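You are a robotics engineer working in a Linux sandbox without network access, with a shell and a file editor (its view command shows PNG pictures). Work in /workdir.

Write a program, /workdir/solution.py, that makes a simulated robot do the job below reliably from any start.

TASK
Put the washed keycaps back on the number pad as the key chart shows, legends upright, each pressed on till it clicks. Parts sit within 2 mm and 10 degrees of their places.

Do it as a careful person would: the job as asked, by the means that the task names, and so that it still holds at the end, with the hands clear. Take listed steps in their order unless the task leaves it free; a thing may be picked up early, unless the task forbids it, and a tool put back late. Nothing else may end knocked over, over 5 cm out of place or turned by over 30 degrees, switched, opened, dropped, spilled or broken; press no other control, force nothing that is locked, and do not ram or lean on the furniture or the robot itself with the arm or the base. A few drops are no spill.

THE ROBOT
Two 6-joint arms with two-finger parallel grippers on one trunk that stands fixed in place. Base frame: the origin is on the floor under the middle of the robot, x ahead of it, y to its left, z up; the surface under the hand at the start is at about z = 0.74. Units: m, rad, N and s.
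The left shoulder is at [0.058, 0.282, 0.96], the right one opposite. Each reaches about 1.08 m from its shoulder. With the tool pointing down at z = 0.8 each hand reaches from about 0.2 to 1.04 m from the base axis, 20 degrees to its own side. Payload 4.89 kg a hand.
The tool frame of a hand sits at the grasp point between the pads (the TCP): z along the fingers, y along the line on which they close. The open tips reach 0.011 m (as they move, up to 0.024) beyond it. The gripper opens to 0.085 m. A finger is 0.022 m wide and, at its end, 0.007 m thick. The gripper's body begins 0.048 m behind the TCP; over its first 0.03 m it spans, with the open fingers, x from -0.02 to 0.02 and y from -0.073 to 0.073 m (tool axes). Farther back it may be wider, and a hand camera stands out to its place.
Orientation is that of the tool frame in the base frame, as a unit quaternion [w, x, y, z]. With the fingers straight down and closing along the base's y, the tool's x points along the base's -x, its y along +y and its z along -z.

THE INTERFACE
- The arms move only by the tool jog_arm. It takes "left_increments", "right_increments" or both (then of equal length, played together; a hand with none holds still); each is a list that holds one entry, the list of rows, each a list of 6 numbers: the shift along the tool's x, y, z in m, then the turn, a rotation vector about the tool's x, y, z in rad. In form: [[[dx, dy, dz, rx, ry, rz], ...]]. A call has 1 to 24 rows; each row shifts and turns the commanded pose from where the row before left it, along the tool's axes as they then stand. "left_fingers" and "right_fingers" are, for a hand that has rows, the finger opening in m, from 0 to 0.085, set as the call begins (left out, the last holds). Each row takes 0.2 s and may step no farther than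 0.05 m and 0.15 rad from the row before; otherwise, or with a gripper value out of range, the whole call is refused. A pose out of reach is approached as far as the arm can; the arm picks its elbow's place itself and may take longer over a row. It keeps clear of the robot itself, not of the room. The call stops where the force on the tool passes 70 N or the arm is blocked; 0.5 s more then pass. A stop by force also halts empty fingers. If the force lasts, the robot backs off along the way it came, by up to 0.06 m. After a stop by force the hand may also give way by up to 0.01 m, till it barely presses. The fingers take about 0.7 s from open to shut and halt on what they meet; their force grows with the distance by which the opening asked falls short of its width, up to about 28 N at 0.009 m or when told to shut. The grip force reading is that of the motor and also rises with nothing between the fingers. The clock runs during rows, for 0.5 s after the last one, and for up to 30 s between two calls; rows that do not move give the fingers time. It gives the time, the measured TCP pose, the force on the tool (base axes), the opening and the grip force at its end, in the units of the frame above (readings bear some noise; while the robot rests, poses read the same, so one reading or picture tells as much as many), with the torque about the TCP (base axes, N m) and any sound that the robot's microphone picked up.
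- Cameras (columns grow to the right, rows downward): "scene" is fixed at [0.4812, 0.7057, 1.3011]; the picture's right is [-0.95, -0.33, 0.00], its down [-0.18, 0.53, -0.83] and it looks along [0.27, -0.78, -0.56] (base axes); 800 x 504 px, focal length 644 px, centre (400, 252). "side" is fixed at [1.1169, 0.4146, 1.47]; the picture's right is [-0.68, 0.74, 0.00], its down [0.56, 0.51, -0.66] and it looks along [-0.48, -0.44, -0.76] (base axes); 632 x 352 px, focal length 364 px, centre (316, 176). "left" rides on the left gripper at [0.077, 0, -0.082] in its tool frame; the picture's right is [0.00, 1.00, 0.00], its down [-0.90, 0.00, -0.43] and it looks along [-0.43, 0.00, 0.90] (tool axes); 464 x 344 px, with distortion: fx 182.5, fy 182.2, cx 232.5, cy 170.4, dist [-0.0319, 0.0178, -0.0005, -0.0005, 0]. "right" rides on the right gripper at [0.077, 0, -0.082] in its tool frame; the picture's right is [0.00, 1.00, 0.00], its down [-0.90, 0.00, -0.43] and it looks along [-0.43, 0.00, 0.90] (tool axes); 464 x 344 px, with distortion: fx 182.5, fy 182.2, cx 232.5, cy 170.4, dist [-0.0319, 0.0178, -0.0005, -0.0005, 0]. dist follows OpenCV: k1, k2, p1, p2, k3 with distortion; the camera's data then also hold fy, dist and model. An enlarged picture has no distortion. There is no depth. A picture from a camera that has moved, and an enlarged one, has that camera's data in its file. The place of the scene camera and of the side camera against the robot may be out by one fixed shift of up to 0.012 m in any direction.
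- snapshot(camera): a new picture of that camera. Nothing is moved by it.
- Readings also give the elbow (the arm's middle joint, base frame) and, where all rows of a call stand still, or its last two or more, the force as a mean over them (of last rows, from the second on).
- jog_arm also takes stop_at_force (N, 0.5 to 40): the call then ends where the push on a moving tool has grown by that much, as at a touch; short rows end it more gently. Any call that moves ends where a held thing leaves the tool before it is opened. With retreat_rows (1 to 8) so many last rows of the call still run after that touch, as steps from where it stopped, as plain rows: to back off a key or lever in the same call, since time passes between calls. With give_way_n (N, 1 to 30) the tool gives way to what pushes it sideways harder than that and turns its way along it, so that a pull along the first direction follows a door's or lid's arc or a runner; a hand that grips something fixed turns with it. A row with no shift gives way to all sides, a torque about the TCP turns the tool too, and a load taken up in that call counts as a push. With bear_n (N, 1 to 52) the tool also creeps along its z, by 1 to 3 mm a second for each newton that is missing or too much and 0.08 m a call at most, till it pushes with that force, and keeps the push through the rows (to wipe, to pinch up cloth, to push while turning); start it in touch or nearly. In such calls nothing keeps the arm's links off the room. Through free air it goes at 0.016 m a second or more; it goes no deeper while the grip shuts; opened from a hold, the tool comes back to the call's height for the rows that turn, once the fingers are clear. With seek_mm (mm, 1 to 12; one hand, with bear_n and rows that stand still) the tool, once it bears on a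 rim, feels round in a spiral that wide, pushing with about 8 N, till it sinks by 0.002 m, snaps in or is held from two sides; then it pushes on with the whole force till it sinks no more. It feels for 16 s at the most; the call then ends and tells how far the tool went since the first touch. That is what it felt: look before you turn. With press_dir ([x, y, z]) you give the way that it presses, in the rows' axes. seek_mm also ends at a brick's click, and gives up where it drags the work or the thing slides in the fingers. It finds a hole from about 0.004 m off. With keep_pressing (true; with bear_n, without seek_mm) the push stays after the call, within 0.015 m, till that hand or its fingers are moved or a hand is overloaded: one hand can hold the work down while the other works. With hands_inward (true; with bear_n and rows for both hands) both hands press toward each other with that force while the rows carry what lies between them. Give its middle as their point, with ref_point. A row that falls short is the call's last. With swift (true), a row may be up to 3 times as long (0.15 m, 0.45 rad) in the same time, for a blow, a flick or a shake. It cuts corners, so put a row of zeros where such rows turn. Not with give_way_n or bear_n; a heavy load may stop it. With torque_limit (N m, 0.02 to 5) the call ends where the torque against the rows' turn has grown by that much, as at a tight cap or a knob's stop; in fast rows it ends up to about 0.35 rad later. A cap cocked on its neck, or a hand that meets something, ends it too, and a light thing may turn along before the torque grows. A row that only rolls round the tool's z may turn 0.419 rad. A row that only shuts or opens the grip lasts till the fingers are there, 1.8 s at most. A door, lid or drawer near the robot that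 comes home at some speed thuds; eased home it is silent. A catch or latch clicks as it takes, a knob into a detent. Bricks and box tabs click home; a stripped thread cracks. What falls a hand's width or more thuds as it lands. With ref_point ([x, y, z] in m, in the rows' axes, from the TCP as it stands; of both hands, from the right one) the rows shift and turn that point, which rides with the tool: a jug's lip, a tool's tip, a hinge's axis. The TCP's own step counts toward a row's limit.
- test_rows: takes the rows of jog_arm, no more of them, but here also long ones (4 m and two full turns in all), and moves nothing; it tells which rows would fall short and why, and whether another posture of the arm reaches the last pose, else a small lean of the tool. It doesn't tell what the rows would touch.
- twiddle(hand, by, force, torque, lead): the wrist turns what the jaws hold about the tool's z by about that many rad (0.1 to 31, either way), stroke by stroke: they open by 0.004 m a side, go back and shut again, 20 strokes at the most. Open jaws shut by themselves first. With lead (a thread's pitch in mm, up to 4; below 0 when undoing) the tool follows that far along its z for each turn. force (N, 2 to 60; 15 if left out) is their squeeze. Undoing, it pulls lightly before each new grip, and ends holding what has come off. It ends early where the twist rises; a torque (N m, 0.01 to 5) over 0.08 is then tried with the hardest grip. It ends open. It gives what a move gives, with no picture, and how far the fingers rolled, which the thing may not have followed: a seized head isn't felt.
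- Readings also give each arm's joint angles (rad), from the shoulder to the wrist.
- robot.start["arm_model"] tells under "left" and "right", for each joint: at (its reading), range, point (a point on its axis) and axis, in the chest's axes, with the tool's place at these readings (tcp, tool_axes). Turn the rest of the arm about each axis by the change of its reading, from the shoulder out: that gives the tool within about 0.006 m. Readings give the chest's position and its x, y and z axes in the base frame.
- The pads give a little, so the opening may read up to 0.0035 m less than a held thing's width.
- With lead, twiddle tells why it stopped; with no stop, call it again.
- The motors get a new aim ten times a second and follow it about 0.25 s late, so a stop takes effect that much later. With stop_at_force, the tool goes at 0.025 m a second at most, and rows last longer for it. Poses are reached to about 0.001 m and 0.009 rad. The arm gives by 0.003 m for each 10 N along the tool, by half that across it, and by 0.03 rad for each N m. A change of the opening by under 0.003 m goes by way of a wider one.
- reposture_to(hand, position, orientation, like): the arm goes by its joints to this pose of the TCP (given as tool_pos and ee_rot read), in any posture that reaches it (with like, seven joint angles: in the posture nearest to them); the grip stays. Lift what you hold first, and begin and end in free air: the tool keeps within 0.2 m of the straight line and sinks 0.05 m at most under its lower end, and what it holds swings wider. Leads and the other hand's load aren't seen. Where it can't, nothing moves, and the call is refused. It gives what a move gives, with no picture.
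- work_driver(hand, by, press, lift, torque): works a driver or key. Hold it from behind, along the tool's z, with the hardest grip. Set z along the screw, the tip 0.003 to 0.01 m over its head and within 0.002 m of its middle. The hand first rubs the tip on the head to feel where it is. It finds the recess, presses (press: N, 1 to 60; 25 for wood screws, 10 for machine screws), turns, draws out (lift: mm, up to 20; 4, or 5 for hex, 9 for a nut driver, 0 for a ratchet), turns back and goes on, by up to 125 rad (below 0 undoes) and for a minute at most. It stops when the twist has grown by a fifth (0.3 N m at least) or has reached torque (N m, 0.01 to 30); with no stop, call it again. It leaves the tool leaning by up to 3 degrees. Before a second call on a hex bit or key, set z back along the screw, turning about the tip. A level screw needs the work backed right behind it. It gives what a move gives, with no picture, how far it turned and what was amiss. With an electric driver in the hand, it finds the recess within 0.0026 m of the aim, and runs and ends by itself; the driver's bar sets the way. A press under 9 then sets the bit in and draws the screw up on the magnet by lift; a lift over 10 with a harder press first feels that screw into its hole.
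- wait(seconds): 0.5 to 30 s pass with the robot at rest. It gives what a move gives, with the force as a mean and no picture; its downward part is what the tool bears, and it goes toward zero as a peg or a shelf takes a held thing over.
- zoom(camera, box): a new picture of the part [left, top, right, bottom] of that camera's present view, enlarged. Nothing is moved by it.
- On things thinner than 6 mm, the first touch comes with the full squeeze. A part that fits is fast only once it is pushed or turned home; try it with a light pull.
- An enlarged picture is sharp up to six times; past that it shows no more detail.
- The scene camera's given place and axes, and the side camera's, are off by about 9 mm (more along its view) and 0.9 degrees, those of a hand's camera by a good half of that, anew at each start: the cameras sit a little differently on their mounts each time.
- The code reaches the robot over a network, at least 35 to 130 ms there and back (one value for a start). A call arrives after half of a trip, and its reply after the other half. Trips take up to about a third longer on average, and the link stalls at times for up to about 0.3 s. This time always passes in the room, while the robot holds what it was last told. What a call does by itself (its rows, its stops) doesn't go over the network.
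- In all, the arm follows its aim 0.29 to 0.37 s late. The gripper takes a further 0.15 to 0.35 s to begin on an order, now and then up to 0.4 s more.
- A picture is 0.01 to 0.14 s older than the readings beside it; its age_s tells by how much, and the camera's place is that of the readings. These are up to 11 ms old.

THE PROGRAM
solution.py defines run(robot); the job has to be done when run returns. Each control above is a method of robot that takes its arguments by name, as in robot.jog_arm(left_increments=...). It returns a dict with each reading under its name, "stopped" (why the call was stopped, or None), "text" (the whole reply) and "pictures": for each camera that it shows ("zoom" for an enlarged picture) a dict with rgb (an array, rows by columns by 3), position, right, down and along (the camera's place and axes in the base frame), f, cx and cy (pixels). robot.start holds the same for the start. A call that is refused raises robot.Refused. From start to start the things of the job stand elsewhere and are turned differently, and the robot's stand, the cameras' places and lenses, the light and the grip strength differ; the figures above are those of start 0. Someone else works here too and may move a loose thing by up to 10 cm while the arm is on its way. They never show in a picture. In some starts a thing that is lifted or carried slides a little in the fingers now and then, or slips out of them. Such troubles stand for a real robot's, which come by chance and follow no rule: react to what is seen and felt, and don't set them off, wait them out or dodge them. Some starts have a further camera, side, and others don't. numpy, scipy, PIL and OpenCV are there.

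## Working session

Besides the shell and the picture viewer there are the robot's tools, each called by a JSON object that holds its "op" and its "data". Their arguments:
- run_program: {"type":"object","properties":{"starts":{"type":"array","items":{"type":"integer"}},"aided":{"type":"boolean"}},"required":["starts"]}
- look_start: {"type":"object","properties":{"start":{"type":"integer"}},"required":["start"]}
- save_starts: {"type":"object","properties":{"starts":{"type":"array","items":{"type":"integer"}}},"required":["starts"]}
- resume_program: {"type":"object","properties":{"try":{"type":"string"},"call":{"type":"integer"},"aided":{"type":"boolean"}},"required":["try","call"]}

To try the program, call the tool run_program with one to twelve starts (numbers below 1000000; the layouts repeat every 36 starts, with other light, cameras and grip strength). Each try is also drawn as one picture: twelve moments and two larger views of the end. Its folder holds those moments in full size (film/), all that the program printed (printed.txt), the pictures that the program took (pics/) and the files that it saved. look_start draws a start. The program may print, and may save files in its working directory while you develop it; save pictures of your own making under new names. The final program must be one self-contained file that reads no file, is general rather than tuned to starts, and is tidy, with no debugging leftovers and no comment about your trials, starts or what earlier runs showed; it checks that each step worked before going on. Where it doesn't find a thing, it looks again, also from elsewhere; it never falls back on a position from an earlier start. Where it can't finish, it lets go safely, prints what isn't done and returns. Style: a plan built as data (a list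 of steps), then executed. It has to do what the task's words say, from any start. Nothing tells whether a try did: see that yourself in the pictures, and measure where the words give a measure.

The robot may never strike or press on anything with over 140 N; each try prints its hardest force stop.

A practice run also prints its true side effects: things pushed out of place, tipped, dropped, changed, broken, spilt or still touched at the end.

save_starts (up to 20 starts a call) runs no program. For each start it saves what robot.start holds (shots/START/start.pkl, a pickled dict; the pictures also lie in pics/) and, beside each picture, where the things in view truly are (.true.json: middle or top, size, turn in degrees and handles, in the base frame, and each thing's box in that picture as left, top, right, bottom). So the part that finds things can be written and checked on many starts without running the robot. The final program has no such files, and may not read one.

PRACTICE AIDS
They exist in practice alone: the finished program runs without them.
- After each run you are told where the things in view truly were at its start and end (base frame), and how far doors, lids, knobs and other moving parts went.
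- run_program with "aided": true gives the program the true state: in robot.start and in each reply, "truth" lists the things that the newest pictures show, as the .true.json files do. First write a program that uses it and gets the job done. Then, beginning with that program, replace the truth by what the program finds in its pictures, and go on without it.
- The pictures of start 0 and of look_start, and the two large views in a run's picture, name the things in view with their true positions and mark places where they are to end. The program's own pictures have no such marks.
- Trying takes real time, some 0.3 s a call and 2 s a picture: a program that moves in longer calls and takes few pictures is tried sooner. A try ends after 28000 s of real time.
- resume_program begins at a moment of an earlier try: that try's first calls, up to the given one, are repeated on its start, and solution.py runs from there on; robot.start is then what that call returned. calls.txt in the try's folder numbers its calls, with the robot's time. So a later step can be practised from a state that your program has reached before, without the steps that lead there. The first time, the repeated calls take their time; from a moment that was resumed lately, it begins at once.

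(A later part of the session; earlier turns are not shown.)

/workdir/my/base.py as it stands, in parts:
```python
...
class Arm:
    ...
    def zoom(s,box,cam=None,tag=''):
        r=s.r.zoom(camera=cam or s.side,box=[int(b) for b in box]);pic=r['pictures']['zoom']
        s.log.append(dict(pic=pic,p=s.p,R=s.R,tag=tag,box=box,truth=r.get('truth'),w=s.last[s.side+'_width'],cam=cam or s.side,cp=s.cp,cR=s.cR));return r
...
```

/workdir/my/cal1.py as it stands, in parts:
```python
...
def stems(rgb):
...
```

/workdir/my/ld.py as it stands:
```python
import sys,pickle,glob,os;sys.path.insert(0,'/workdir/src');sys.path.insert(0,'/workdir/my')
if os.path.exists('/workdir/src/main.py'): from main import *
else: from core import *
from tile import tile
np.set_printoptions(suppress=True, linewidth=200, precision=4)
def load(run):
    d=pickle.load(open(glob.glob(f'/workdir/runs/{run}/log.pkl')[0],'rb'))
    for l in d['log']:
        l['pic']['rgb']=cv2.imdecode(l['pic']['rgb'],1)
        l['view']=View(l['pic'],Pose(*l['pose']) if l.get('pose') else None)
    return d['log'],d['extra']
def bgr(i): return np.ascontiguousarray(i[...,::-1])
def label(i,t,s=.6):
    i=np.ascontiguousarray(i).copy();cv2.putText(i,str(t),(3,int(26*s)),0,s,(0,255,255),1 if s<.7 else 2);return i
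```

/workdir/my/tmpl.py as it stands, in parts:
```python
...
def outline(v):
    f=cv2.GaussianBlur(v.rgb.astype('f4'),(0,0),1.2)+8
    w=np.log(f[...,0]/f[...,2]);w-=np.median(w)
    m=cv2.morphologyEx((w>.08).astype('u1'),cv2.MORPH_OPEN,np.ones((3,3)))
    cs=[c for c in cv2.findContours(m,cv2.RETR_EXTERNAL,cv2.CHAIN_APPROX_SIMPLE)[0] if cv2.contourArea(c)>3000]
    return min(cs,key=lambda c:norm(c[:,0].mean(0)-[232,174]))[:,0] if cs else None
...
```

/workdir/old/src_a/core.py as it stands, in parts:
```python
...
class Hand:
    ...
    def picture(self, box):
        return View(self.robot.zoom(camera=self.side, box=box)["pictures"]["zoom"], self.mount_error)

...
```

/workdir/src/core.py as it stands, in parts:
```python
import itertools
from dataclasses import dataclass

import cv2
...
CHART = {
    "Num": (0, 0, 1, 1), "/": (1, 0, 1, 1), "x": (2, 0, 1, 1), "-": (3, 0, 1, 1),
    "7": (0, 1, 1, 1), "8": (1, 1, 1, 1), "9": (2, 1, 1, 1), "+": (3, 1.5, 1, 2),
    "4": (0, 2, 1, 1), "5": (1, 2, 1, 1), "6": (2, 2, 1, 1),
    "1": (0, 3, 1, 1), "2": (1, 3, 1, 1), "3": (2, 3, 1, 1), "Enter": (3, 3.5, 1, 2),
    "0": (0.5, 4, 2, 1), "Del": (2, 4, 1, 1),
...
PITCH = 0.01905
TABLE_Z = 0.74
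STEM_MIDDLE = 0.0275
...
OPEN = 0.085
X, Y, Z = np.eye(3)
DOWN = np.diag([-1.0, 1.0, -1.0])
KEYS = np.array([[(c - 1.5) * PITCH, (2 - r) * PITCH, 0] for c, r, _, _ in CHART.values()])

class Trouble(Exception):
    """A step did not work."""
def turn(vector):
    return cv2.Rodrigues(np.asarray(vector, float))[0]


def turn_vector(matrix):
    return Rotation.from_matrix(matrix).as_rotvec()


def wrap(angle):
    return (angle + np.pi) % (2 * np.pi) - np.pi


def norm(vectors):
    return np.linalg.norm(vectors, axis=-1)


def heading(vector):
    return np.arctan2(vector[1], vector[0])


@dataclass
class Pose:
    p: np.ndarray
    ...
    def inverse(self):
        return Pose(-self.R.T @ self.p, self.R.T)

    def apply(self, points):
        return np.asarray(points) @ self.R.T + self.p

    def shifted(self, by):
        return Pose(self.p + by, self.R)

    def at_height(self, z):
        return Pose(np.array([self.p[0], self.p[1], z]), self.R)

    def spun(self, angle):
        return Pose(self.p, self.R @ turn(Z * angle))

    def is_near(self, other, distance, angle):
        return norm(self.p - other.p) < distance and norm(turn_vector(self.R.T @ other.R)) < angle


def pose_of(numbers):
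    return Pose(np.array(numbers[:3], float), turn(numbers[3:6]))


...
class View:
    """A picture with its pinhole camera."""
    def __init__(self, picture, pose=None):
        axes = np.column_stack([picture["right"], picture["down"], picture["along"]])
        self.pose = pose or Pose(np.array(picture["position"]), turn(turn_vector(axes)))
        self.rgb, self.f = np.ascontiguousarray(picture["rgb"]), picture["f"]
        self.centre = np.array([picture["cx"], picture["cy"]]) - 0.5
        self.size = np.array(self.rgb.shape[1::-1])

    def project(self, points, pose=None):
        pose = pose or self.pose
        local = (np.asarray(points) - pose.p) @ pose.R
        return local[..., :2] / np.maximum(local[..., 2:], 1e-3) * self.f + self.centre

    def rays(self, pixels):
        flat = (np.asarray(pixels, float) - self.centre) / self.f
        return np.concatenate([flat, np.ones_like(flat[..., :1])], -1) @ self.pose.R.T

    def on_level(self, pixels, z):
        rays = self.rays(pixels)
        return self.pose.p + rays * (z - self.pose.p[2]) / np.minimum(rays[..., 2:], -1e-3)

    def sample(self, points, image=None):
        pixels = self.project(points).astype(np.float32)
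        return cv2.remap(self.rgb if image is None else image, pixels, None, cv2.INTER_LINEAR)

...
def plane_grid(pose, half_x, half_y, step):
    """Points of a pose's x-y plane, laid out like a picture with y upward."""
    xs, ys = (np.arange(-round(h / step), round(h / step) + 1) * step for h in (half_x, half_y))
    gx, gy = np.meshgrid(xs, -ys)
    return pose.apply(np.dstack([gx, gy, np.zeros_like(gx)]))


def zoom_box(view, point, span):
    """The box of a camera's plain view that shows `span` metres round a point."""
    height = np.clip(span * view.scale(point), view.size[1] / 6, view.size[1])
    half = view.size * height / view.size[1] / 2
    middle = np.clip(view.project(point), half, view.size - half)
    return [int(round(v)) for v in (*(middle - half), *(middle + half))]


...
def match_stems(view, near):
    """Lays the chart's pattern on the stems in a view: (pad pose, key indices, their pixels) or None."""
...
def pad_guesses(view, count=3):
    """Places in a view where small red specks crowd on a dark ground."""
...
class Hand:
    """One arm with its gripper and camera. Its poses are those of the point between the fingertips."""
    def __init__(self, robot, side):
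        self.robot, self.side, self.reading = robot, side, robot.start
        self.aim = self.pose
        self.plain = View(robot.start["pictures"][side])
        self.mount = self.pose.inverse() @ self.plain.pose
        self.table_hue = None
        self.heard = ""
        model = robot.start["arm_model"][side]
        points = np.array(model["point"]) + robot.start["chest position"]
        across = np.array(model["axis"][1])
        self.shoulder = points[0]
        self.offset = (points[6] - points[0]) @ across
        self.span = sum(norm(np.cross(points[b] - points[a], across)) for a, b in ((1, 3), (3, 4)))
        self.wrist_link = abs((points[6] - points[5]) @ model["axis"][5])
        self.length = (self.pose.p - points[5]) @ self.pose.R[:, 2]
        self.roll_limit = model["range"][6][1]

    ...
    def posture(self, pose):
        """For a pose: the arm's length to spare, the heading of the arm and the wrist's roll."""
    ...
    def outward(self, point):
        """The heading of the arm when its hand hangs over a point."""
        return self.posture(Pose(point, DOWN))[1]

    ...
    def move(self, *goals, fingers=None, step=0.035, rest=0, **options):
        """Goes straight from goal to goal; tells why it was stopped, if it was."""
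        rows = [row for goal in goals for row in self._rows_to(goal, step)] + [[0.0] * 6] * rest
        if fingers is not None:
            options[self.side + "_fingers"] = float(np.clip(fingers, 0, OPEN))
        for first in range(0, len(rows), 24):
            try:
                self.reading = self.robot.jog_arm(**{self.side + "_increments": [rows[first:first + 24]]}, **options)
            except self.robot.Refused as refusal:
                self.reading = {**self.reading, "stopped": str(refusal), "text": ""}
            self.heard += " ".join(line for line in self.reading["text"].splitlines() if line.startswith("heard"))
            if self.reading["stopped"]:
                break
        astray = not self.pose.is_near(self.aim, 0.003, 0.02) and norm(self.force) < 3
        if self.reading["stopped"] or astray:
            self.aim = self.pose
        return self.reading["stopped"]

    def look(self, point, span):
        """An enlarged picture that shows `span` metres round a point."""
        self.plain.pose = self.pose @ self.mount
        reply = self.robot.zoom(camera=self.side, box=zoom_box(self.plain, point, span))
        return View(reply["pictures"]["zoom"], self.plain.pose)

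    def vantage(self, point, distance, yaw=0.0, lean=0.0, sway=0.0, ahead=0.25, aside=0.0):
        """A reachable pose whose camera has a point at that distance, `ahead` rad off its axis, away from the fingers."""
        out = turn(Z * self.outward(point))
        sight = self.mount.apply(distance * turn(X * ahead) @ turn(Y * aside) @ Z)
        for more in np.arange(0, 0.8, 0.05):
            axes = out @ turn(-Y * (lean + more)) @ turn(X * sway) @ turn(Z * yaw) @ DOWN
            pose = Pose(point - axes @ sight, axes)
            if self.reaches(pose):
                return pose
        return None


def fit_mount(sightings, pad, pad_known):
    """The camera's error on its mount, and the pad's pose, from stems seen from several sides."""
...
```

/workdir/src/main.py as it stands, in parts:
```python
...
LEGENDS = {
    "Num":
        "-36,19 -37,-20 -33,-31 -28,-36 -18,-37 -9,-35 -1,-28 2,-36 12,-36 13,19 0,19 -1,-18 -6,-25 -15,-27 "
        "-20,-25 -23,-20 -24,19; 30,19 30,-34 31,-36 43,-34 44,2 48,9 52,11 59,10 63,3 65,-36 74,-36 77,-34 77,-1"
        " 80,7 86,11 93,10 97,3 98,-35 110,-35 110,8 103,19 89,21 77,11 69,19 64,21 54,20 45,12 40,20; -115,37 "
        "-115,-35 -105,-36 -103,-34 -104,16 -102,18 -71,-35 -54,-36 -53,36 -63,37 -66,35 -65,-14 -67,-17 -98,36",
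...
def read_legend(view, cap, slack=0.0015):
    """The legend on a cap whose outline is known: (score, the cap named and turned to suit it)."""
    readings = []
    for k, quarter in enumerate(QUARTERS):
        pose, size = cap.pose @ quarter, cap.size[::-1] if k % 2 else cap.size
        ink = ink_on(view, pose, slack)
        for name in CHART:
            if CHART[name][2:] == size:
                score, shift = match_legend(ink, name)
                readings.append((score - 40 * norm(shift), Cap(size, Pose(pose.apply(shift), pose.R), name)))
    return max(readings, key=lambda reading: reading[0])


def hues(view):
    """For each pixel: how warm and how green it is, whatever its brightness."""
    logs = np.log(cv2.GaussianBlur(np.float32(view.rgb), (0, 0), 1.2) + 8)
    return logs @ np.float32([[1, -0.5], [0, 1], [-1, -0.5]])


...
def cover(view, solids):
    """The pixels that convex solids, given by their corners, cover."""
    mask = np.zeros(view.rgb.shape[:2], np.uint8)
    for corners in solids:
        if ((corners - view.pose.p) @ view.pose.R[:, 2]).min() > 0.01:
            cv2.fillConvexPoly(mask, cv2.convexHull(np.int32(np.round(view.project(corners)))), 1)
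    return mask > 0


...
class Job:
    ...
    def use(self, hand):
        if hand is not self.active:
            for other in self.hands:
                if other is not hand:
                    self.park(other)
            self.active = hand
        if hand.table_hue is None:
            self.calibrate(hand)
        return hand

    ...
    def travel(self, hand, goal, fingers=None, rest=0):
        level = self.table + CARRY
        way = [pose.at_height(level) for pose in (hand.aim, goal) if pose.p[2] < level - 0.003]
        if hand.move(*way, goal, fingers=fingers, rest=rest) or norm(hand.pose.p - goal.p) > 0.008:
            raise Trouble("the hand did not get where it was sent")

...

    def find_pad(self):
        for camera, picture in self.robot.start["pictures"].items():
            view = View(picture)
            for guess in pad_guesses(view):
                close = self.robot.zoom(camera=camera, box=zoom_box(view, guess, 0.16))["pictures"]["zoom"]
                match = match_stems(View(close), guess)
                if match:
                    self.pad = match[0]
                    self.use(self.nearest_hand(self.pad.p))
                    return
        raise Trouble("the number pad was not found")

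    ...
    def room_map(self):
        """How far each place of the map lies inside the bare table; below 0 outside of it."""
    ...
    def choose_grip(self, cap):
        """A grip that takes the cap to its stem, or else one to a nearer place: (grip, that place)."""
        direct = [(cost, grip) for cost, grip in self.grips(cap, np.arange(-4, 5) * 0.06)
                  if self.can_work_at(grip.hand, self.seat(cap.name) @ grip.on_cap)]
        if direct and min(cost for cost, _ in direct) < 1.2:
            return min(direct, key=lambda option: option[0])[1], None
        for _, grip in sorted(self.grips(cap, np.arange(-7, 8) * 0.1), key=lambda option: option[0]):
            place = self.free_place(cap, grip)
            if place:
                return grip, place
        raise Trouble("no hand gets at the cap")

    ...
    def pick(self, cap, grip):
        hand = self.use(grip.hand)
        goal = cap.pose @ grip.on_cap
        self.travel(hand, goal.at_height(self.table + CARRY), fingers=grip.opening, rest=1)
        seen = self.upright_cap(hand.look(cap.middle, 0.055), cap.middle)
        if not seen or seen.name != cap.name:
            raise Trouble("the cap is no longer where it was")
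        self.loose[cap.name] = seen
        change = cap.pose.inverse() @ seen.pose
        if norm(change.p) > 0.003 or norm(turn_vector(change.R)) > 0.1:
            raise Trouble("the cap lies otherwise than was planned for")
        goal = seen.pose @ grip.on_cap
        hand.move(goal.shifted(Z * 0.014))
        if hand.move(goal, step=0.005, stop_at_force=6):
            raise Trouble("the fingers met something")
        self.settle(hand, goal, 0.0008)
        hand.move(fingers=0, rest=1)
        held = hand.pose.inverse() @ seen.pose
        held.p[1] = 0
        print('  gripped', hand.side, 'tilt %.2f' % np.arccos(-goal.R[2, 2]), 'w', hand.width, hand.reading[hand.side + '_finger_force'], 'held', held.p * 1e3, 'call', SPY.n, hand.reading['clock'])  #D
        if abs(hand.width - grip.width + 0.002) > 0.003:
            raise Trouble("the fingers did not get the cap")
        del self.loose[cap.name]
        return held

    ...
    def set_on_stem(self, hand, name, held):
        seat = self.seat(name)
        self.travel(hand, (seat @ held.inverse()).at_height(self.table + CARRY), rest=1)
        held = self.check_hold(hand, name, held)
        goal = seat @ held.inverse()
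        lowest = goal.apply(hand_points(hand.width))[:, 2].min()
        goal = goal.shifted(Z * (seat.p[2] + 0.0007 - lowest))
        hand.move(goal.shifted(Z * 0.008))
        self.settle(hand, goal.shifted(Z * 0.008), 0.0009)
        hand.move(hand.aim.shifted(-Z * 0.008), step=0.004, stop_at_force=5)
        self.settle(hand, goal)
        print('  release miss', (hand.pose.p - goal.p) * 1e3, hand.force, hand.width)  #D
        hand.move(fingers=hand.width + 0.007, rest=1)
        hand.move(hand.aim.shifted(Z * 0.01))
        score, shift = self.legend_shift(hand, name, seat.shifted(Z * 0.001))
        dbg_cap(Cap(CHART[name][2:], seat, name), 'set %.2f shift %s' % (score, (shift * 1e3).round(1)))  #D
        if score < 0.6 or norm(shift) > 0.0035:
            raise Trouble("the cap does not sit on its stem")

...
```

View /workdir/my/v2.png

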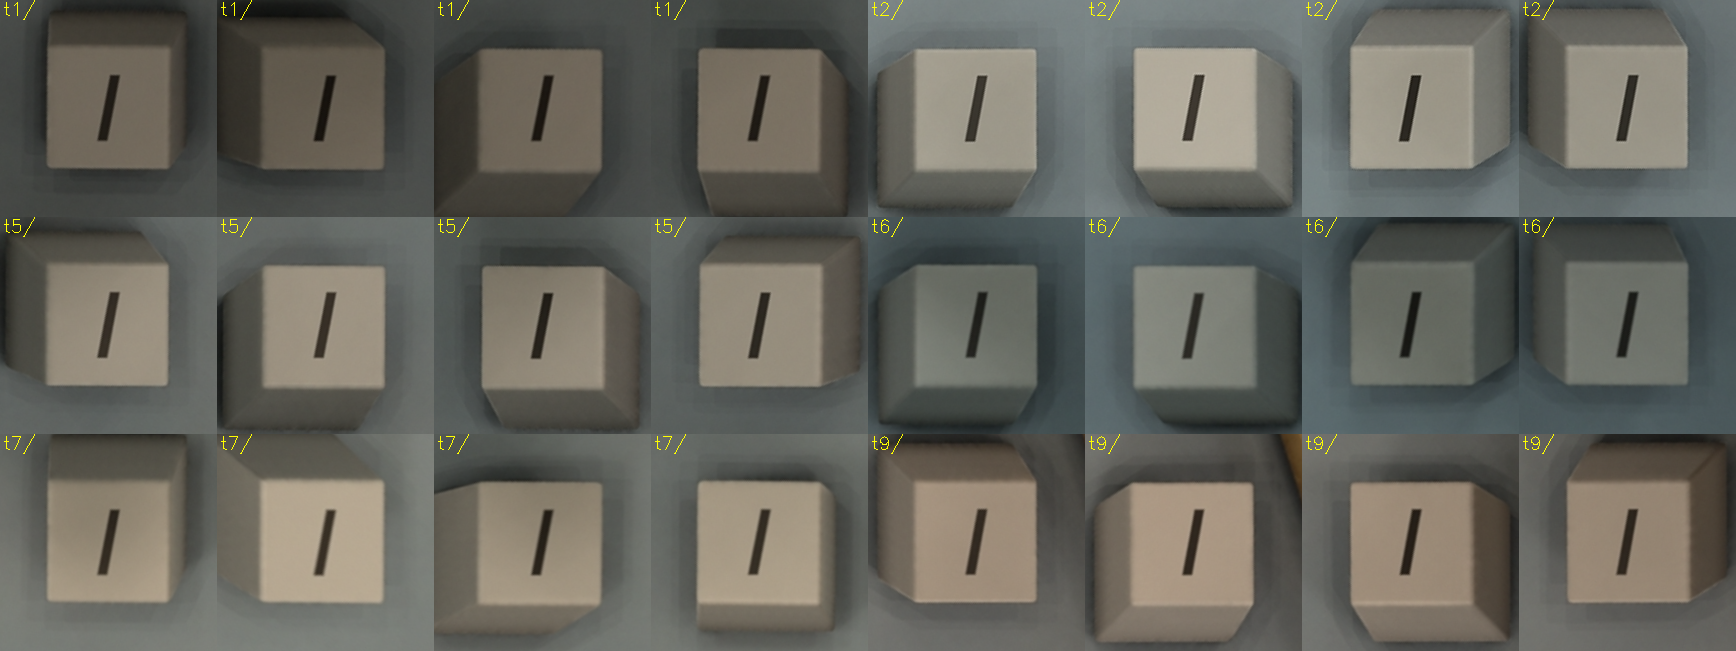

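```bash
cd /workdir && cat > src/caps.py <<'EOF'
# Legends that look the same when turned, and how far their ink lies off the middle of the face, in mm.
LOOK_ALIKE = {"/": (-0.02, 0.035), "x": (-0.025, 0.48), "-": (-0.05, 1.57), "+": (-0.04, 0.52), "0": (-0.115, 0.025)}
INK_STEP, INK_HALF = 0.000125, 0.0065

FOOT, TAPER, HEIGHT = 0.018, 0.0015, 0.012
ON_SIDE = np.arctan2(HEIGHT, TAPER)
TUMBLED = [turn(X * ON_SIDE), turn(Y * ON_SIDE), turn(X * np.pi)]
DIRECTIONS = np.array([[np.cos(a), np.sin(a)] for a in np.arange(40) * np.pi / 20])
SIGNS = np.array(list(itertools.product((-1, 1), repeat=2)))


@dataclass
class Block:
    """An upright box that stands on the table: the pose of its top and half of its sides."""
    top: Pose
    half: np.ndarray

    def corners(self, floor, margin):
        rim = SIGNS * (self.half + margin)
        return self.top.apply([[*corner, z] for corner in rim for z in (0, floor - self.top.p[2])])


@dataclass(eq=False)
class Cap:
    """A keycap, posed by the middle of its face with y the legend's up. A rough one is known by its outline only."""
    size: tuple
    pose: Pose
    name: str = None
    rough: bool = False

    @property
    def half(self):
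        return (FOOT + (np.array(self.size) - 1) * PITCH) / 2

    @property
    def middle(self):
        return self.pose.apply(-Z * HEIGHT / 2)

    def corners(self):
        foot = np.c_[SIGNS * self.half, np.full(4, -HEIGHT)]
        face = np.c_[SIGNS * (self.half - TAPER), np.zeros(4)]
        return self.pose.apply(np.vstack([foot, face]))

    def block(self):
        """The box round the cap, with x along a level edge of its face."""
        axes = turn(Z * heading(min(self.pose.R.T[:2], key=lambda axis: abs(axis[2]))))
        reach = ((self.corners() - self.middle) @ axes).max(0)
        return Block(Pose(self.middle + Z * reach[2], axes), reach[:2])


def named_cap(name, pose):
    return Cap(CHART[name][2:], pose, name)


def rough_cap(view, pixels, floor):
    """The cap that an outline would be if it stood upright on a level."""
    (x, y), sides, angle = cv2.minAreaRect(np.float32(view.on_level(pixels, floor + HEIGHT / 2)[:, :2] * 1000))
    pose = pose_of([x / 1000, y / 1000, floor + HEIGHT, 0, 0, np.radians(angle)])
    return Cap(tuple(1 + (np.array(sides) / 1000 - FOOT) / PITCH), pose, rough=True)


def draw_legend(outline):
    fine = 5
    size = 2 * round(INK_HALF / INK_STEP) + 1
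    image = np.zeros((size * fine,) * 2, np.uint8)
    loops = [np.array([point.split(",") for point in loop.split()], float) for loop in outline.split(";")]
    scale = np.array([1, -1]) * 0.00005 / INK_STEP * fine
    cv2.fillPoly(image, [np.int32(np.round(loop * scale) + size * fine // 2) for loop in loops], 1)
    return cv2.GaussianBlur(cv2.resize(np.float32(image), (size, size), interpolation=cv2.INTER_AREA), (0, 0), 1.2)


INKS = {name: draw_legend(outline) for name, outline in LEGENDS.items()}


def ink_on(view, pose, slack):
    """The dark marks on a cap's face, seen square on."""
    face = view.sample(plane_grid(pose, INK_HALF + slack + 0.001, INK_HALF + slack + 0.001, INK_STEP), view.grey)
    face = cv2.GaussianBlur(face, (0, 0), 0.7) + 2
    ground = cv2.morphologyEx(face, cv2.MORPH_CLOSE, disc(11))
    return (1 - face / ground)[8:-8, 8:-8]


def match_legends(view, pose, names, slack):
    """For each legend, how well it fits when shifted over a face: (score, the cap that it would be)."""
    ink = ink_on(view, pose, slack)
    for name in names:
        scores = cv2.matchTemplate(ink, INKS[name], cv2.TM_CCOEFF_NORMED)
        _, score, _, (column, row) = cv2.minMaxLoc(scores)
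        middle = (len(scores) - 1) / 2
        shift = np.array([column - middle, middle - row, 0]) * INK_STEP
        yield score, named_cap(name, Pose(pose.apply(shift), pose.R))


def find_legend(view, pose, names, slack, sweep):
    """The best fit of some legends near a pose, turned by up to `sweep`: (score, cap)."""
    def best(pose, names, slack, angles):
        return max((fit for angle in angles for fit in match_legends(view, pose.spun(angle), names, slack)), key=FIRST)

    _, cap = best(pose, names, slack, np.arange(-sweep, sweep + 0.01, 0.1))
    return best(cap.pose, [cap.name], 0.0005, np.arange(-4, 5) * 0.015)


def read_legend(view, cap):
    """The legend on a cap whose outline is known: (score, the cap named and turned to suit it)."""
    readings = []
    for quarter in range(4):
        names = [name for name in CHART if CHART[name][2:] == tuple(np.roll(cap.size, quarter))]
        fits = match_legends(view, cap.pose.spun(quarter * np.pi / 2), names, 0.0015)
        readings += [(score - 40 * norm(read.pose.p - cap.pose.p), read) for score, read in fits]
    return max(readings, key=FIRST)


def margins(view, cap):
    """For each edge of a face that is turned away from the camera: its direction, and how much nearer the ink is."""
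    ink = ink_on(view, cap.pose, 0)
    points = plane_grid(cap.pose, INK_HALF, INK_HALF, INK_STEP).reshape(-1, 3)
    middle = Pose(np.average(points, 0, np.clip(ink / ink.max() - 0.25, 0, 0.5).ravel()), cap.pose.R)
    for quarter in range(4):
        edge = middle.spun(quarter * np.pi / 2)
        edge = edge.shifted(edge.R[:, 1] * (cap.half[1 - quarter % 2] - TAPER))
        _, beyond, above = edge.inverse().apply(view.pose.p)
        slant = np.arctan2(-beyond, above)
        if slant > 0.14:
            rounding = 0.00006 + 0.00065 * slant
            strip = plane_grid(edge.shifted(-edge.R[:, 1] * rounding), 0.005, 0.0022, 0.00005)
            rise = np.diff(view.sample(strip, view.grey).mean(1))
            places = np.arange(len(rise))
            weights = np.maximum(rise - 0.3 * rise.max(), 1e-6) * (abs(places - rise.argmax()) < 10)
            yield 1j ** (quarter + 1), (np.average(places, weights=weights) - places.mean()) * 0.00005


def right_way_up(views, cap):
    """A cap with a look-alike legend, turned so that its ink lies off the middle as it is printed."""
    offset = complex(*LOOK_ALIKE[cap.name]) / 1000
    edges = [edge for view in views for edge in margins(view, cap)]
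    spin = min((1, 1j, -1, -1j) if cap.name == "x" else (1, -1),
               key=lambda spin: sum(abs((offset * spin / outward).real - nearer) ** 1.5 for outward, nearer in edges))
    shift = offset * (1 - spin)
    return named_cap(cap.name, cap.pose @ pose_of([shift.real, shift.imag, 0, 0, 0, np.angle(spin)]))


def hues(view):
    """For each pixel: how warm and how green it is, whatever its brightness."""
    logs = np.log(cv2.GaussianBlur(np.float32(view.rgb), (0, 0), 1.2) + 8)
    return logs @ np.float32([[1, -0.5], [0, 1], [-1, -0.5]])


def hues_against_table(view, table_hue):
    hue = hues(view)
    like = abs(hue - table_hue).max(-1) < 0.06
    return hue - (np.median(hue[like], axis=0) if like.mean() > 0.05 else table_hue)


def changes(before, now, z):
    """The pixels of a view that differ from an earlier view from the same place."""
    pixels = np.dstack(np.meshgrid(*map(np.arange, now.size)))
    points = now.on_level(pixels, z)
    old, new = (np.log(cv2.GaussianBlur(np.float32(rgb), (0, 0), 1) + 25) for rgb in (before.sample(points), now.rgb))
    new -= np.median(new - old, axis=(0, 1))
    brighter, darker = new - cv2.dilate(old, disc(1)), cv2.erode(old, disc(1)) - new
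    changed = (np.maximum(brighter, darker * 0.5).max(-1) > 0.15) & before.shows(points)
    return cv2.morphologyEx(np.uint8(changed), cv2.MORPH_CLOSE, disc(8))


def cover(view, solids):
    """The pixels that convex solids, given by their corners, cover."""
    mask = np.zeros(view.rgb.shape[:2], np.uint8)
    for corners in solids:
        if ((corners - view.pose.p) @ view.pose.R[:, 2]).min() > 0.01:
            cv2.fillConvexPoly(mask, cv2.convexHull(np.int32(np.round(view.project(corners)))), 1)
    return mask


@dataclass
class Patch:
    """An outline in a view, the cap that it roughly is, and which of its pixels border on something else."""
    view: View
    pixels: np.ndarray
    cut: np.ndarray
    cap: Cap


def patches_of(view, mask, hidden, floor):
    """The whole patches of a mask that are about as large as a cap."""
    mask = cv2.morphologyEx(np.uint8(mask) & (1 - hidden), cv2.MORPH_OPEN, disc(2))
    border = cv2.dilate(hidden, disc(2))
    for contour in cv2.findContours(mask, cv2.RETR_EXTERNAL, cv2.CHAIN_APPROX_NONE)[0]:
        pixels = contour[:, 0]
        cap = rough_cap(view, pixels, floor)
        whole = (pixels > 0).all() and (pixels < view.size - 1).all()
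        if whole and 0.0045 < cap.half.min() < 0.021 and cap.half.max() < 0.031:
            yield Patch(view, pixels, border[pixels[:, 1], pixels[:, 0]] > 0, cap)


def fit_outline(patches, size, attitude, floor):
    """The cap resting on a level in a given attitude that suits its outlines best: (miss in m, cap)."""
    shape = Cap(size, Pose(np.zeros(3), attitude))
    lift = -np.array([*shape.middle[:2], shape.corners()[:, 2].min()])
    corners, near = shape.corners() + lift, patches[0].cap.middle
    reaches = [patch.pixels @ DIRECTIONS.T for patch in patches]
    extents = np.array([reach.max(0) for reach in reaches])
    at_border = np.array([reach[patch.cut].max(0, initial=-1e4) for reach, patch in zip(reaches, patches)]) > extents - 1
    scales = np.array([[patch.view.scale(near)] for patch in patches])

    def place(x):
        return pose_of([x[0], x[1], floor, 0, 0, x[2]])

    def misses(x):
        points = place(x).apply(corners)
        over = ([(patch.view.project(points) @ DIRECTIONS.T).max(0) for patch in patches] - extents) / scales - 0.0002
        return np.where(at_border & (over > 0), over * 0.05, over).ravel()

    starts = [[*near[:2], yaw] for yaw in np.arange(24) * np.pi / 12]
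    costs = np.array([norm(misses(start)) for start in starts])
    dips = np.flatnonzero((costs <= np.roll(costs, 1)) & (costs <= np.roll(costs, -1)))
    fit = min((least_squares(misses, starts[i], x_scale=[1e-3, 1e-3, 0.1], loss="cauchy", f_scale=0.0004,
                             gtol=None, max_nfev=25) for i in sorted(dips, key=costs.item)[:4]), key=lambda f: f.cost)
    return abs(fit.fun).mean(), Cap(size, place(fit.x) @ Pose(lift, attitude))
EOF
cat > src/bench.py <<'EOF'


# The board, the cradle, the pad's case and its field of stems: half sides and height over the table.
PAD_BLOCKS = [(0.057, 0.067, 0.006), (0.055, 0.033, 0.014), (0.027, 0.065, 0.014), (0.043, 0.053, 0.021),
              (0.036, 0.045, 0.0305)]
SEATED_TOP = 0.037
CARRY = 0.06
GRIP_DEPTH = 0.0045
FINGER_HALF = 0.011
MAP_HALF, MAP_STEP = 0.6, 0.002
SLIGHT_TILTS = np.arange(-4, 5) * 0.06
ALL_TILTS = np.arange(-7, 8) * 0.128


def hand_points(width, opening):
    """Points on the gripper and its camera as the fingers close on a width, in the frame of the fingertips."""
    jaw = opening / 2
    backs, across, outer = np.transpose([
        (0, FINGER_HALF, jaw + 0.007), (0.005, FINGER_HALF, jaw + 0.014), (0.035, 0.013, jaw + 0.018),
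        (0.05, 0.022, jaw + 0.035), (0.09, 0.024, 0.073), (0.1, 0.042, 0.045), (0.13, 0.062, 0.045), (0.3, 0.06, 0.06)])
    points = [[x * np.interp(back, backs, across), sign * y, -back]
              for back in (*backs, 0.012, 0.02, 0.028, 0.07, 0.18, 0.24)
              for y in np.linspace(width / 2, np.interp(back, backs, outer), 3)
              for x in np.linspace(-1, 1, 7 if back < 0.015 else 3) for sign in (-1, 1)]
    camera = [[x, y, z] for x, z in ((0.06, -0.108), (0.094, -0.094), (0.108, -0.124)) for y in (-0.024, 0, 0.024)]
    return np.array(points + camera)


def tool_axes(yaw, tilt):
    """The tool pointing down, turned about the vertical and tilted about the line on which it closes."""
    return turn(Z * yaw) @ DOWN @ turn(Y * tilt)


@dataclass
class Grip:
    cost: float
    hand: Hand
    on_cap: Pose
    width: float
    opening: float


class Bench:
    """What is known of the table: the pad, the caps on it and round it, and where it is bare."""

    def __init__(self):
        self.pad = None
        self.loose = []
        self.seated = set()
        self.last_place = {}
        self.grips_tried = []
        self.bare = np.zeros((2 * round(MAP_HALF / MAP_STEP) + 1,) * 2, bool)
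        self.room_map = None

    @property
    def table(self):
        return self.pad.p[2] if self.pad else TABLE_Z

    @property
    def missing(self):
        return [name for name in CHART if name not in self.seated and not self.find(name)]

    def seat(self, name):
        return self.pad @ Pose(KEYS[list(CHART).index(name)] + Z * SEATED_TOP, np.eye(3))

    def find(self, name):
        return next((cap for cap in self.loose if cap.name == name), None)

    def forget(self, unwanted):
        self.loose = [cap for cap in self.loose if not unwanted(cap)]

    def note(self, cap):
        self.forget(lambda old: (cap.name and old.name == cap.name) or norm(old.middle - cap.middle) < 0.01)
        self.loose.append(cap)
        self.last_place[cap.name] = cap.middle
        return cap

    def note_bare(self, view, mask):
        """Adds bare table to the map, and works out how far each place lies inside of it."""
        self.bare |= view.sample(plane_grid(self.pad, MAP_HALF, MAP_HALF, MAP_STEP), np.uint8(mask) * 255) > 200
        local = plane_grid(pose_of(np.zeros(6)), MAP_HALF, MAP_HALF, MAP_STEP)
        other = np.uint8(~self.bare & (abs(local[..., :2]) > np.add(PAD_BLOCKS[0][:2], 0.02)).any(-1))
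        _, labels, stats, _ = cv2.connectedComponentsWithStats(other)
        other[stats[labels, 2:4].max(-1) < 0.06 / MAP_STEP] = 0
        inside, outside = (cv2.distanceTransform(part, cv2.DIST_L2, 5) for part in (1 - other, other))
        self.room_map = (inside - outside) * MAP_STEP

    def room(self, points):
        """How far points stay from what may stand round the bare table; the user's side is open."""
        local = self.pad.inverse().apply(points)
        cells = np.clip(np.int32((local[:, :2] * [1, -1] + MAP_HALF) / MAP_STEP + 0.5), 0, len(self.bare) - 1)
        room = self.room_map[cells[:, 1], cells[:, 0]] + np.maximum(local[:, 2] - 0.06, 0) * 0.4
        return np.where((local[:, 1] < 0) & (local[:, 2] > 0.03), 1, room)

    def pad_blocks(self):
        blocks = [Block(self.pad.shifted(Z * z), np.array([x, y])) for x, y, z in PAD_BLOCKS]
        return blocks + [named_cap(name, self.seat(name)).block() for name in self.seated]

    def blocks(self, but=None):
        return self.pad_blocks() + [cap.block() for cap in self.loose if cap is not but]

    def pad_height(self, point):
        """The height of the pad or its board at a point; None beside them."""
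        return max((block.top.p[2] for block in self.pad_blocks()
                    if (abs(block.top.inverse().apply(point)[:2]) < block.half + 0.002).all()), default=None)

    def hidden(self, view):
        """The pixels of a view that the pad and the known caps cover."""
        solids = [block.corners(self.table, 0.001) for block in self.pad_blocks()]
        return cover(view, solids + [cap.block().corners(self.table, 0.001) for cap in self.loose if cap.name])


class Planner:
    """Chooses how to take one cap and where to set it down."""

    def __init__(self, bench, hands, active, cap):
        self.bench, self.hands, self.active, self.cap = bench, hands, active, cap
        blocks = bench.blocks(but=cap)
        self.middles = np.array([[complex(*block.top.p[:2])] for block in blocks])
        self.spins = np.array([[complex(*block.top.R[:2, 0])] for block in blocks])
        self.half_x, self.half_y, self.tops = np.transpose([[[*block.half, block.top.p[2]] for block in blocks]])

    def beside(self, points):
        """How far each point lies beside each block."""
        local = (points[:, 0] + 1j * points[:, 1] - self.middles) / self.spins
        return np.maximum(abs(local.real) - self.half_x, abs(local.imag) - self.half_y)

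    def crowding(self, points):
        """The cost of bringing a hand's points so near to things; infinite where they might touch."""
        gap = np.maximum(self.beside(points), 4 * (points[:, 2] - self.tops) - 0.003).min()
        room = self.bench.room(points).min()
        if gap < 0.0015 or room < -0.03 or points[:, 2].min() < self.bench.table + 0.0015:
            return np.inf
        return 100 * max(0.006 - gap, 0) + 40 * max(0.01 - room, 0)

    def effort(self, hand, pose):
        """The cost of a pose to an arm; infinite where it cannot come down to it."""
        if not (hand.reaches(pose) and hand.reaches(pose.at_height(self.bench.table + CARRY + 0.015))):
            return np.inf
        tilt = np.pi - lean_of(pose.R)
        return 2 * tilt + 1.5 * tilt ** 2 + 0.1 * (hand is not self.active) + 0.02 * abs(hand.posture(pose)[2])

    def grips(self, tilts, depths):
        """Ways to take the cap by two opposite sides, each as deep as there is room for."""
        cap, block = self.cap, self.cap.block()
        quarters = np.arange(4) * np.pi / 2
        yaws = heading(block.top.R[:, 0]) + (quarters if abs(cap.pose.R[2, 2]) > 0.5 else quarters[1::2])
        if cap.rough:
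            yaws = [*yaws, *heading(self.bench.pad.R[:, 0]) + quarters]
        for yaw, slack in itertools.product(yaws, (0.012, 0.006)):
            level = tool_axes(yaw, 0)
            width = np.ptp(cap.corners() @ level[:, 1])
            points = hand_points(width, width + slack)
            for tilt, aside in itertools.product(tilts, (0, -0.005, 0.005)):
                above = level[:, 0] * aside + Z * 0.7 * FINGER_HALF * abs(np.sin(tilt))
                for depth in depths:
                    pose = Pose(block.top.p + above - Z * depth, tool_axes(yaw, tilt))
                    cost = self.crowding(pose.apply(points))
                    if cost < np.inf:
                        cost += 60 * abs(aside) + 60 * (0.012 - slack) + 150 * (depths[0] - depth)
                        cost += 20 * width * cap.rough
                        cost += 0.5 * sum(pose.is_near(tried, 0.008, 0.5) for tried in self.bench.grips_tried)
                        for hand in self.hands:
                            total = cost + self.effort(hand, pose)
                            if total < np.inf:
                                yield Grip(total, hand, cap.pose.inverse() @ pose, width, width + slack)
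                        break

    def grip_for_stem(self):
        """A shallow grip that takes the cap straight to its stem, if there is a good one."""
        seat = self.bench.seat(self.cap.name)
        grips = [grip for grip in self.grips(SLIGHT_TILTS, [GRIP_DEPTH])
                 if grip.cost < 1.2 and self.effort(grip.hand, seat @ grip.on_cap) < np.inf]
        return min(grips, key=lambda grip: grip.cost, default=None)

    def free_spots(self, count=5):
        """Clear places on the table near the cap and in easy reach of the pad's hand: (cost, point)."""
        points = plane_grid(self.bench.pad, 0.35, 0.25, 0.01).reshape(-1, 3)
        space = np.minimum(self.bench.room(points) - 0.01, self.beside(points).min(0))
        shoulder = min((hand.shoulder for hand in self.hands), key=lambda point: norm(point - self.bench.pad.p))
        costs = (3 * norm(points - self.cap.middle) + 100 * np.maximum(0.03 + self.cap.half.max() - space, 0)
                 + 30 * np.maximum(norm((points - shoulder)[:, :2]) - 0.85, 0))
        for _ in range(count):
            best = costs.argmin()
            yield costs[best], points[best]
            costs[norm(points - points[best]) < 0.06] = np.inf

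    def releases(self, hand, tilts):
        """For each tilt that has one, the best pose of a hand to let go in: (cost, pose)."""
        width = 2 * self.cap.half.max()
        points, spots = hand_points(width, width + 0.012), list(self.free_spots())
        for tilt in tilts:
            options = []
            for (cost, spot), yaw in itertools.product(spots, np.arange(12) * np.pi / 6):
                pose = Pose(spot + Z * (0.002 + FINGER_HALF * abs(np.sin(tilt))), tool_axes(yaw, tilt))
                options.append((cost + self.effort(hand, pose) + self.crowding(pose.apply(points)), pose))
            if min(options, key=FIRST)[0] < np.inf:
                yield min(options, key=FIRST)

    def shift(self):
        """A grip and a pose to let go in that bring the cap to a clear place, one face nearer to upright."""
        before = lean_of(self.cap.pose.R)
        wanted = ON_SIDE if before > 2 else 0
        releases = {hand: list(self.releases(hand, ALL_TILTS)) for hand in self.hands}
        options = []
        for grip in self.grips(ALL_TILTS, np.arange(0.015, 0.002, -0.0015)):
            for cost, pose in releases[grip.hand]:
                after = lean_of(pose.R @ grip.on_cap.R.T)
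                if abs(after - wanted) < 0.57 or abs(after - before) < 0.01:
                    options.append((grip.cost + cost + 6 * abs(after - wanted), grip, pose))
        if not options:
            raise Trouble("no hand gets at the cap")
        return min(options, key=FIRST)[1:]

    def pressing(self):
        """The hand and the pose in which its shut fingers touch the middle of the cap."""
        options = []
        for hand, quarter, tilt in itertools.product(self.hands, range(4), SLIGHT_TILTS * 1.5):
            axes = self.cap.pose.R @ tool_axes(quarter * np.pi / 2, tilt)
            pose = Pose(self.cap.pose.p + axes[:, 0] * FINGER_HALF * np.sign(tilt), axes)
            change = norm(turn_vector(hand.aim.R.T @ axes)) if hand is self.active else 4
            options.append((self.effort(hand, pose) + 0.3 * change, hand, pose))
        return min(options, key=FIRST)[1:]
EOF
cat > src/job.py <<'EOF'


# Vantages as (distance, yaw, ahead, aside, lean, sway); places as (x, y), from the robot or from the pad.
CALIBRATION_VIEWS = [(0.3, 0, 0.25, 0), (0.21, 0, 0.25, 0.45, 0.55), (0.21, 1.5, 0.25, 0.4, 0, 0.45),
                     (0.21, 2.2, 0.25, -0.4, 0, -0.4), (0.16, 1.5, 0.05, 0), (0.21, 0, 0.15, -0.5),
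                     (0.16, -1.5, 0.05, 0), (0.21, -2.2, 0.25, 0.4, 0, 0.4), (0.21, -1.5, 0.25, -0.4, 0, -0.45)]
PAD_SEARCH = [(0.7, 0.15), (0.6, 0.5), (0.7, -0.15), (0.6, -0.5)]
SURVEY = [(-0.17, -0.12), (-0.17, 0.09), (0.02, 0.1), (0.02, -0.13), (0.22, -0.12), (0.22, 0.09)]
SECOND_SURVEY = [(-0.25, 0), (-0.08, 0), (0.1, 0), (0.34, 0), (0.12, 0.14), (-0.1, 0.14)]


class Job:
    """The steps of the job. Each checks its outcome and raises Trouble where it is wrong."""

    def __init__(self, robot):
        self.robot = robot
        self.arms = [Hand(robot, side) for side in ("left", "right")]
        self.hands = []
        self.active = None
        self.bench = Bench()
        self.load = None
        self.on_stem = None
        self.pad_picture = None

    # Moving

    def nearest_hand(self, point):
        return min(self.hands or self.arms, key=lambda hand: norm(hand.shoulder - point) - 0.04 * (hand is self.active))

    def planner(self, cap):
        return Planner(self.bench, self.hands, self.active, cap)

    def travel(self, hand, *goals, fingers=None):
        """Takes a hand through poses, clear of what is on the table."""
        level = self.bench.table + CARRY
        up, down = ([pose.at_height(level)] * int(pose.p[2] < level - 0.003) for pose in (hand.aim, goals[0]))
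        stopped = hand.move(*up, *down, *goals, fingers=fingers, rest=1)
        if stopped or not hand.pose.is_near(goals[-1], 0.006, 0.04):
            raise Trouble(stopped or "the hand did not get where it was sent")

    def rise(self, hand):
        hand.move(hand.aim.at_height(max(hand.aim.p[2], self.bench.table + CARRY)), rest=1)

    def park(self, hand):
        high = hand.aim.at_height(max(hand.aim.p[2], self.bench.table + CARRY))
        if hand.move(high, Pose(hand.shoulder + [0.42, 0, 0.02], DOWN)):
            raise Trouble("an arm could not be drawn back")

    def use(self, hand):
        """Makes way for a hand."""
        if hand is not self.active:
            self.park(next(other for other in self.arms if other is not hand))
            self.active = hand
        return hand

    # Looking

    def look_down(self, point, span):
        """A wide view of the table round a point, from the user's side."""
        hand = self.use(self.nearest_hand(point))
        square = heading(self.bench.pad.R[:, 1]) - hand.outward(point) if self.bench.pad else 0
        pose = hand.vantage(point, 0.33, np.clip(wrap(square), -1, 1), 0.3)
        if pose is None:
            return None
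        self.travel(hand, pose, fingers=0.05)
        return hand.look(point, span)

    def look_closely(self, hand, point, span, vantages):
        """A view of a point from the first of some vantages that the hand has room for, or None."""
        for vantage in vantages:
            pose = hand.vantage(point, *vantage)
            if pose and self.bench.room(pose.apply(hand_points(0.04, 0.04))).min() > -0.01:
                self.travel(self.use(hand), pose.at_height(max(pose.p[2], self.bench.table + CARRY)), fingers=0.04)
                return hand.look(point, span)
        return None

    def look_at_pad(self, hand):
        view = self.look_closely(hand, self.bench.pad.p + Z * STEM_MIDDLE, 0.15, [(0.22, yaw, 0.44) for yaw in (1.5, -1.5, 0)])
        if view is None:
            raise Trouble("the pad cannot be seen from above")
        return view

    def patches(self, view, warmth=0.09):
        """The patches of a cap's colour that are not accounted for."""
        hue = hues_against_table(view, self.active.table_hue)
        mask = (hue[..., 0] > warmth) & (abs(hue[..., 1]) < 0.4)
        return list(patches_of(view, mask, self.bench.hidden(view), self.bench.table))

    def patch_at(self, view, point, warmth):
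        patches = [(norm(patch.cap.middle - point), patch) for patch in self.patches(view, warmth)]
        return min(patches + [(0.02, None)], key=FIRST)[1]

    def upright_cap(self, view, point):
        """The cap that stands upright at a point, if its legend can be read."""
        for warmth in (0.07, 0.11, 0.16):
            patch = self.patch_at(view, point, warmth)
            if patch:
                fits = [fit_outline([patch], size, np.eye(3), self.bench.table) for size in ((1, 1), (1, 2))]
                score, cap = read_legend(view, min(fits, key=FIRST)[1])
                if score > 0.88 and cap.name not in self.bench.seated:
                    return cap
        return None

    def scan(self, point):
        """Brings the map up to date round a point; gives the places of the patches that could not be read."""
        bench, unread = self.bench, []
        view = self.look_down(np.array([*point[:2], bench.table]), 0.29)
        if view is None:
            return unread
        bare = np.uint8(abs(hues_against_table(view, self.active.table_hue)).max(-1) < 0.08)
        bench.note_bare(view, bare)
        bench.forget(lambda cap: view.sample(plane_grid(cap.block().top, 0.005, 0.005, 0.001), bare).mean() > 0.9)
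        for patch in self.patches(view):
            cap = self.upright_cap(self.active.look(patch.cap.middle, 0.06), patch.cap.middle)
            if cap:
                bench.note(cap)
            else:
                unread.append(patch.cap.middle)
        return unread

    def examine(self, point):
        """Looks at an unread patch from several sides; gives the cap there that shows no legend, if there is one."""
        bench, hand = self.bench, self.nearest_hand(point)
        sides = [[(0.18, yaw, ahead) for ahead in (0.44, 0.1) for yaw in (1.5, -1.5, 0)],
                 [(0.23, 0, 0.1, aside) for aside in (0.6, 0.3)], [(0.23, 0, 0.1, aside) for aside in (-0.6, -0.3)]]
        views = list(filter(None, (self.look_closely(hand, point, 0.07, vantages) for vantages in sides)))
        if not views:
            return None
        bench.forget(lambda cap: norm(cap.middle - point) < 0.027)
        while bench.missing:
            score, cap = find_legend(views[0], Pose(point + Z * HEIGHT / 2, np.eye(3)), bench.missing, 0.027, np.pi)
            if score < 0.9:
                break
            bench.note(cap)
        fits, rough = [], None
        sizes = {tuple(sorted(CHART[name][2:])) for name in bench.missing}
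        for warmth in (0.07, 0.16, 0.11):
            patches = list(filter(None, (self.patch_at(view, point, warmth) for view in views)))
            if len(patches) > 1 and sizes:
                rough = patches[0].cap
                fits += [fit_outline(patches, size, attitude, bench.table) for size in sizes for attitude in TUMBLED]
        return min(fits + [(0.0004, rough)], key=FIRST)[1]

    def fallen_on_pad(self):
        """A cap that lies on the pad or its board, told by what has changed since the pad was last inspected."""
        hand, before = self.pad_picture
        view, level = self.look_at_pad(hand), self.bench.table + STEM_MIDDLE
        changed = changes(before, view, level)
        caps = []
        for patch in patches_of(view, changed, np.zeros_like(changed), level - HEIGHT / 2):
            floor = self.bench.pad_height(patch.cap.middle)
            if floor:
                caps.append(rough_cap(view, patch.pixels, floor))
        return max(caps, key=lambda cap: cap.half.prod(), default=None)

    def search(self, name):
        """Looks for a cap farther and farther from its last place; yields what may be it."""
        bench = self.bench
        yield bench.find(name)
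        yield self.fallen_on_pad()
        last = bench.last_place.get(name, bench.pad.p)
        points = [last]
        for places in (SURVEY, SECOND_SURVEY):
            points += sorted((bench.pad.apply([x, y, 0]) for x, y in places), key=lambda point: norm(point - last))
        for point in points:
            unread = self.scan(point)
            yield bench.find(name)
            for place in sorted(unread, key=lambda place: norm(place - last)):
                unnamed = self.examine(place)
                yield bench.find(name) or unnamed

    def locate(self, name):
        """The cap of that name, or a cap that shows no legend and may be it."""
        for cap in filter(None, self.search(name)):
            if cap.name or sum(norm((pose.p - cap.middle)[:2]) < 0.008 for pose in self.bench.grips_tried) < 5:
                return self.bench.note(cap)
        raise Trouble("the cap was not found")

    def confirm(self, view, cap):
        """A cap as a close view shows it; it is struck off the map if it is not there."""
        score, seen = find_legend(view, cap.pose, [cap.name], 0.003, 0.1)
        if score < 0.85 or read_legend(view, seen)[0] > score + 0.02:
            self.bench.forget(lambda other: other.name == cap.name)
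            raise Trouble("the cap is no longer as it was seen")
        return self.bench.note(seen)

    def sits_on_stem(self, view, name):
        seat = self.bench.seat(name)
        score, cap = find_legend(view, seat, [name], 0.004, 0.2)
        return score > 0.75 and cap.pose.is_near(seat, 0.002, np.radians(10))

    # Handling

    def grasp(self, cap, grip):
        """Closes a hand on a cap, which becomes its load."""
        hand, goal = self.use(grip.hand), cap.pose @ grip.on_cap
        self.bench.grips_tried.append(goal)
        height = max(self.bench.table + CARRY, cap.block().top.p[2] + 0.025)
        self.travel(hand, goal.at_height(height), fingers=grip.opening)
        if cap.name:
            cap = self.confirm(hand.look(cap.pose.p, 0.04), cap)
        self.bench.forget(lambda other: other is cap)
        if hand.move(cap.pose @ grip.on_cap, step=0.005, stop_at_force=5):
            raise Trouble("the fingers met something on their way down")
        hand.move(fingers=0, rest=1)
        if hand.width < 0.008 or (not cap.rough and abs(hand.width - grip.width + 0.002) > 0.003):
            hand.move(fingers=grip.opening, rest=1)
            raise Trouble("the fingers did not get the cap")
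        held = hand.pose.inverse() @ cap.pose
        self.load = replace(cap, pose=Pose(held.p * [1, 0, 1], held.R))

    def release(self, goal):
        """Lowers the load to a pose, or till it touches, lets go and rises."""
        hand = self.active
        hand.move(goal, step=0.003, stop_at_force=3)
        hand.move(fingers=max(hand.width, 0.016) + 0.013, rest=1)
        self.load = None
        self.rise(hand)

    def shift(self, cap, name):
        """Moves a cap to a clear place in easy reach, and turns it toward upright."""
        grip, goal = self.planner(cap).shift()
        self.bench.last_place[name] = cap.middle
        self.grasp(cap, grip)
        if not cap.rough:
            goal = goal.shifted(Z * max(self.bench.table + 0.001 - goal.apply(self.load.corners())[:, 2].min(), 0))
        self.travel(grip.hand, goal.at_height(self.bench.table + CARRY))
        self.release(goal)
        self.bench.last_place[name] = goal.p

    def recover(self, name):
        """After trouble: sets down what is held, lifts the hand clear and sees whether the cap is on its stem."""
        hand, self.on_stem = self.active, None
        if hand is None:
            return
        if self.load:
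            if hand.width > 0.006:
                with suppress(Trouble):
                    planner = self.planner(replace(self.load, pose=hand.pose @ self.load.pose))
                    for _, goal in planner.releases(hand, [np.arcsin(hand.aim.R[2, 0])]):
                        self.travel(hand, goal.at_height(self.bench.table + CARRY))
            if hand.width > 0.006:
                self.release(hand.aim.at_height(self.bench.table + 0.002 + FINGER_HALF * abs(hand.aim.R[2, 0])))
            self.load, self.bench.last_place[name] = None, hand.pose.p
        self.rise(hand)
        if name and name in self.bench.missing:
            with suppress(Trouble):
                if self.sits_on_stem(self.look_at_pad(hand), name):
                    self.on_stem = name

    # The steps of the plan

    def pad_views(self):
        """Views in which to look for the pad, each with a way to enlarge a part of it."""
        for camera in ("scene", "side", "left", "right"):
            if camera in self.robot.start["pictures"]:
                view = View(self.robot.snapshot(camera=camera)["pictures"][camera])
                for guess in pad_guesses(view):
                    yield View(self.robot.zoom(camera=camera, box=zoom_box(view, guess, 0.16))["pictures"]["zoom"]), guess
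        for x, y in PAD_SEARCH:
            view = self.look_down(np.array([x, y, TABLE_Z]), 0.5)
            for guess in pad_guesses(view):
                yield self.active.look(guess, 0.16), guess

    def find_pad(self):
        for view, guess in self.pad_views():
            match = match_stems(view, guess)
            if match:
                self.bench.pad = match[0]
                return
        raise Trouble("the number pad was not found")

    def calibrate(self):
        """Measures the pad and the mounts of the hand cameras by the bare stems."""
        bench = self.bench
        for hand in sorted(self.arms, key=lambda hand: norm(hand.shoulder - bench.pad.p)):
            if hand in self.hands or (self.hands and norm((hand.shoulder - bench.pad.p)[:2]) > 1.0):
                continue
            sightings = []
            for vantage in CALIBRATION_VIEWS:
                middle = bench.pad.p + Z * STEM_MIDDLE
                pose = hand.vantage(middle, *vantage)
                if pose and pose.p[2] > bench.table + CARRY - 0.005:
                    self.travel(self.use(hand), pose, fingers=OPEN)
                    view = hand.look(middle, 0.13)
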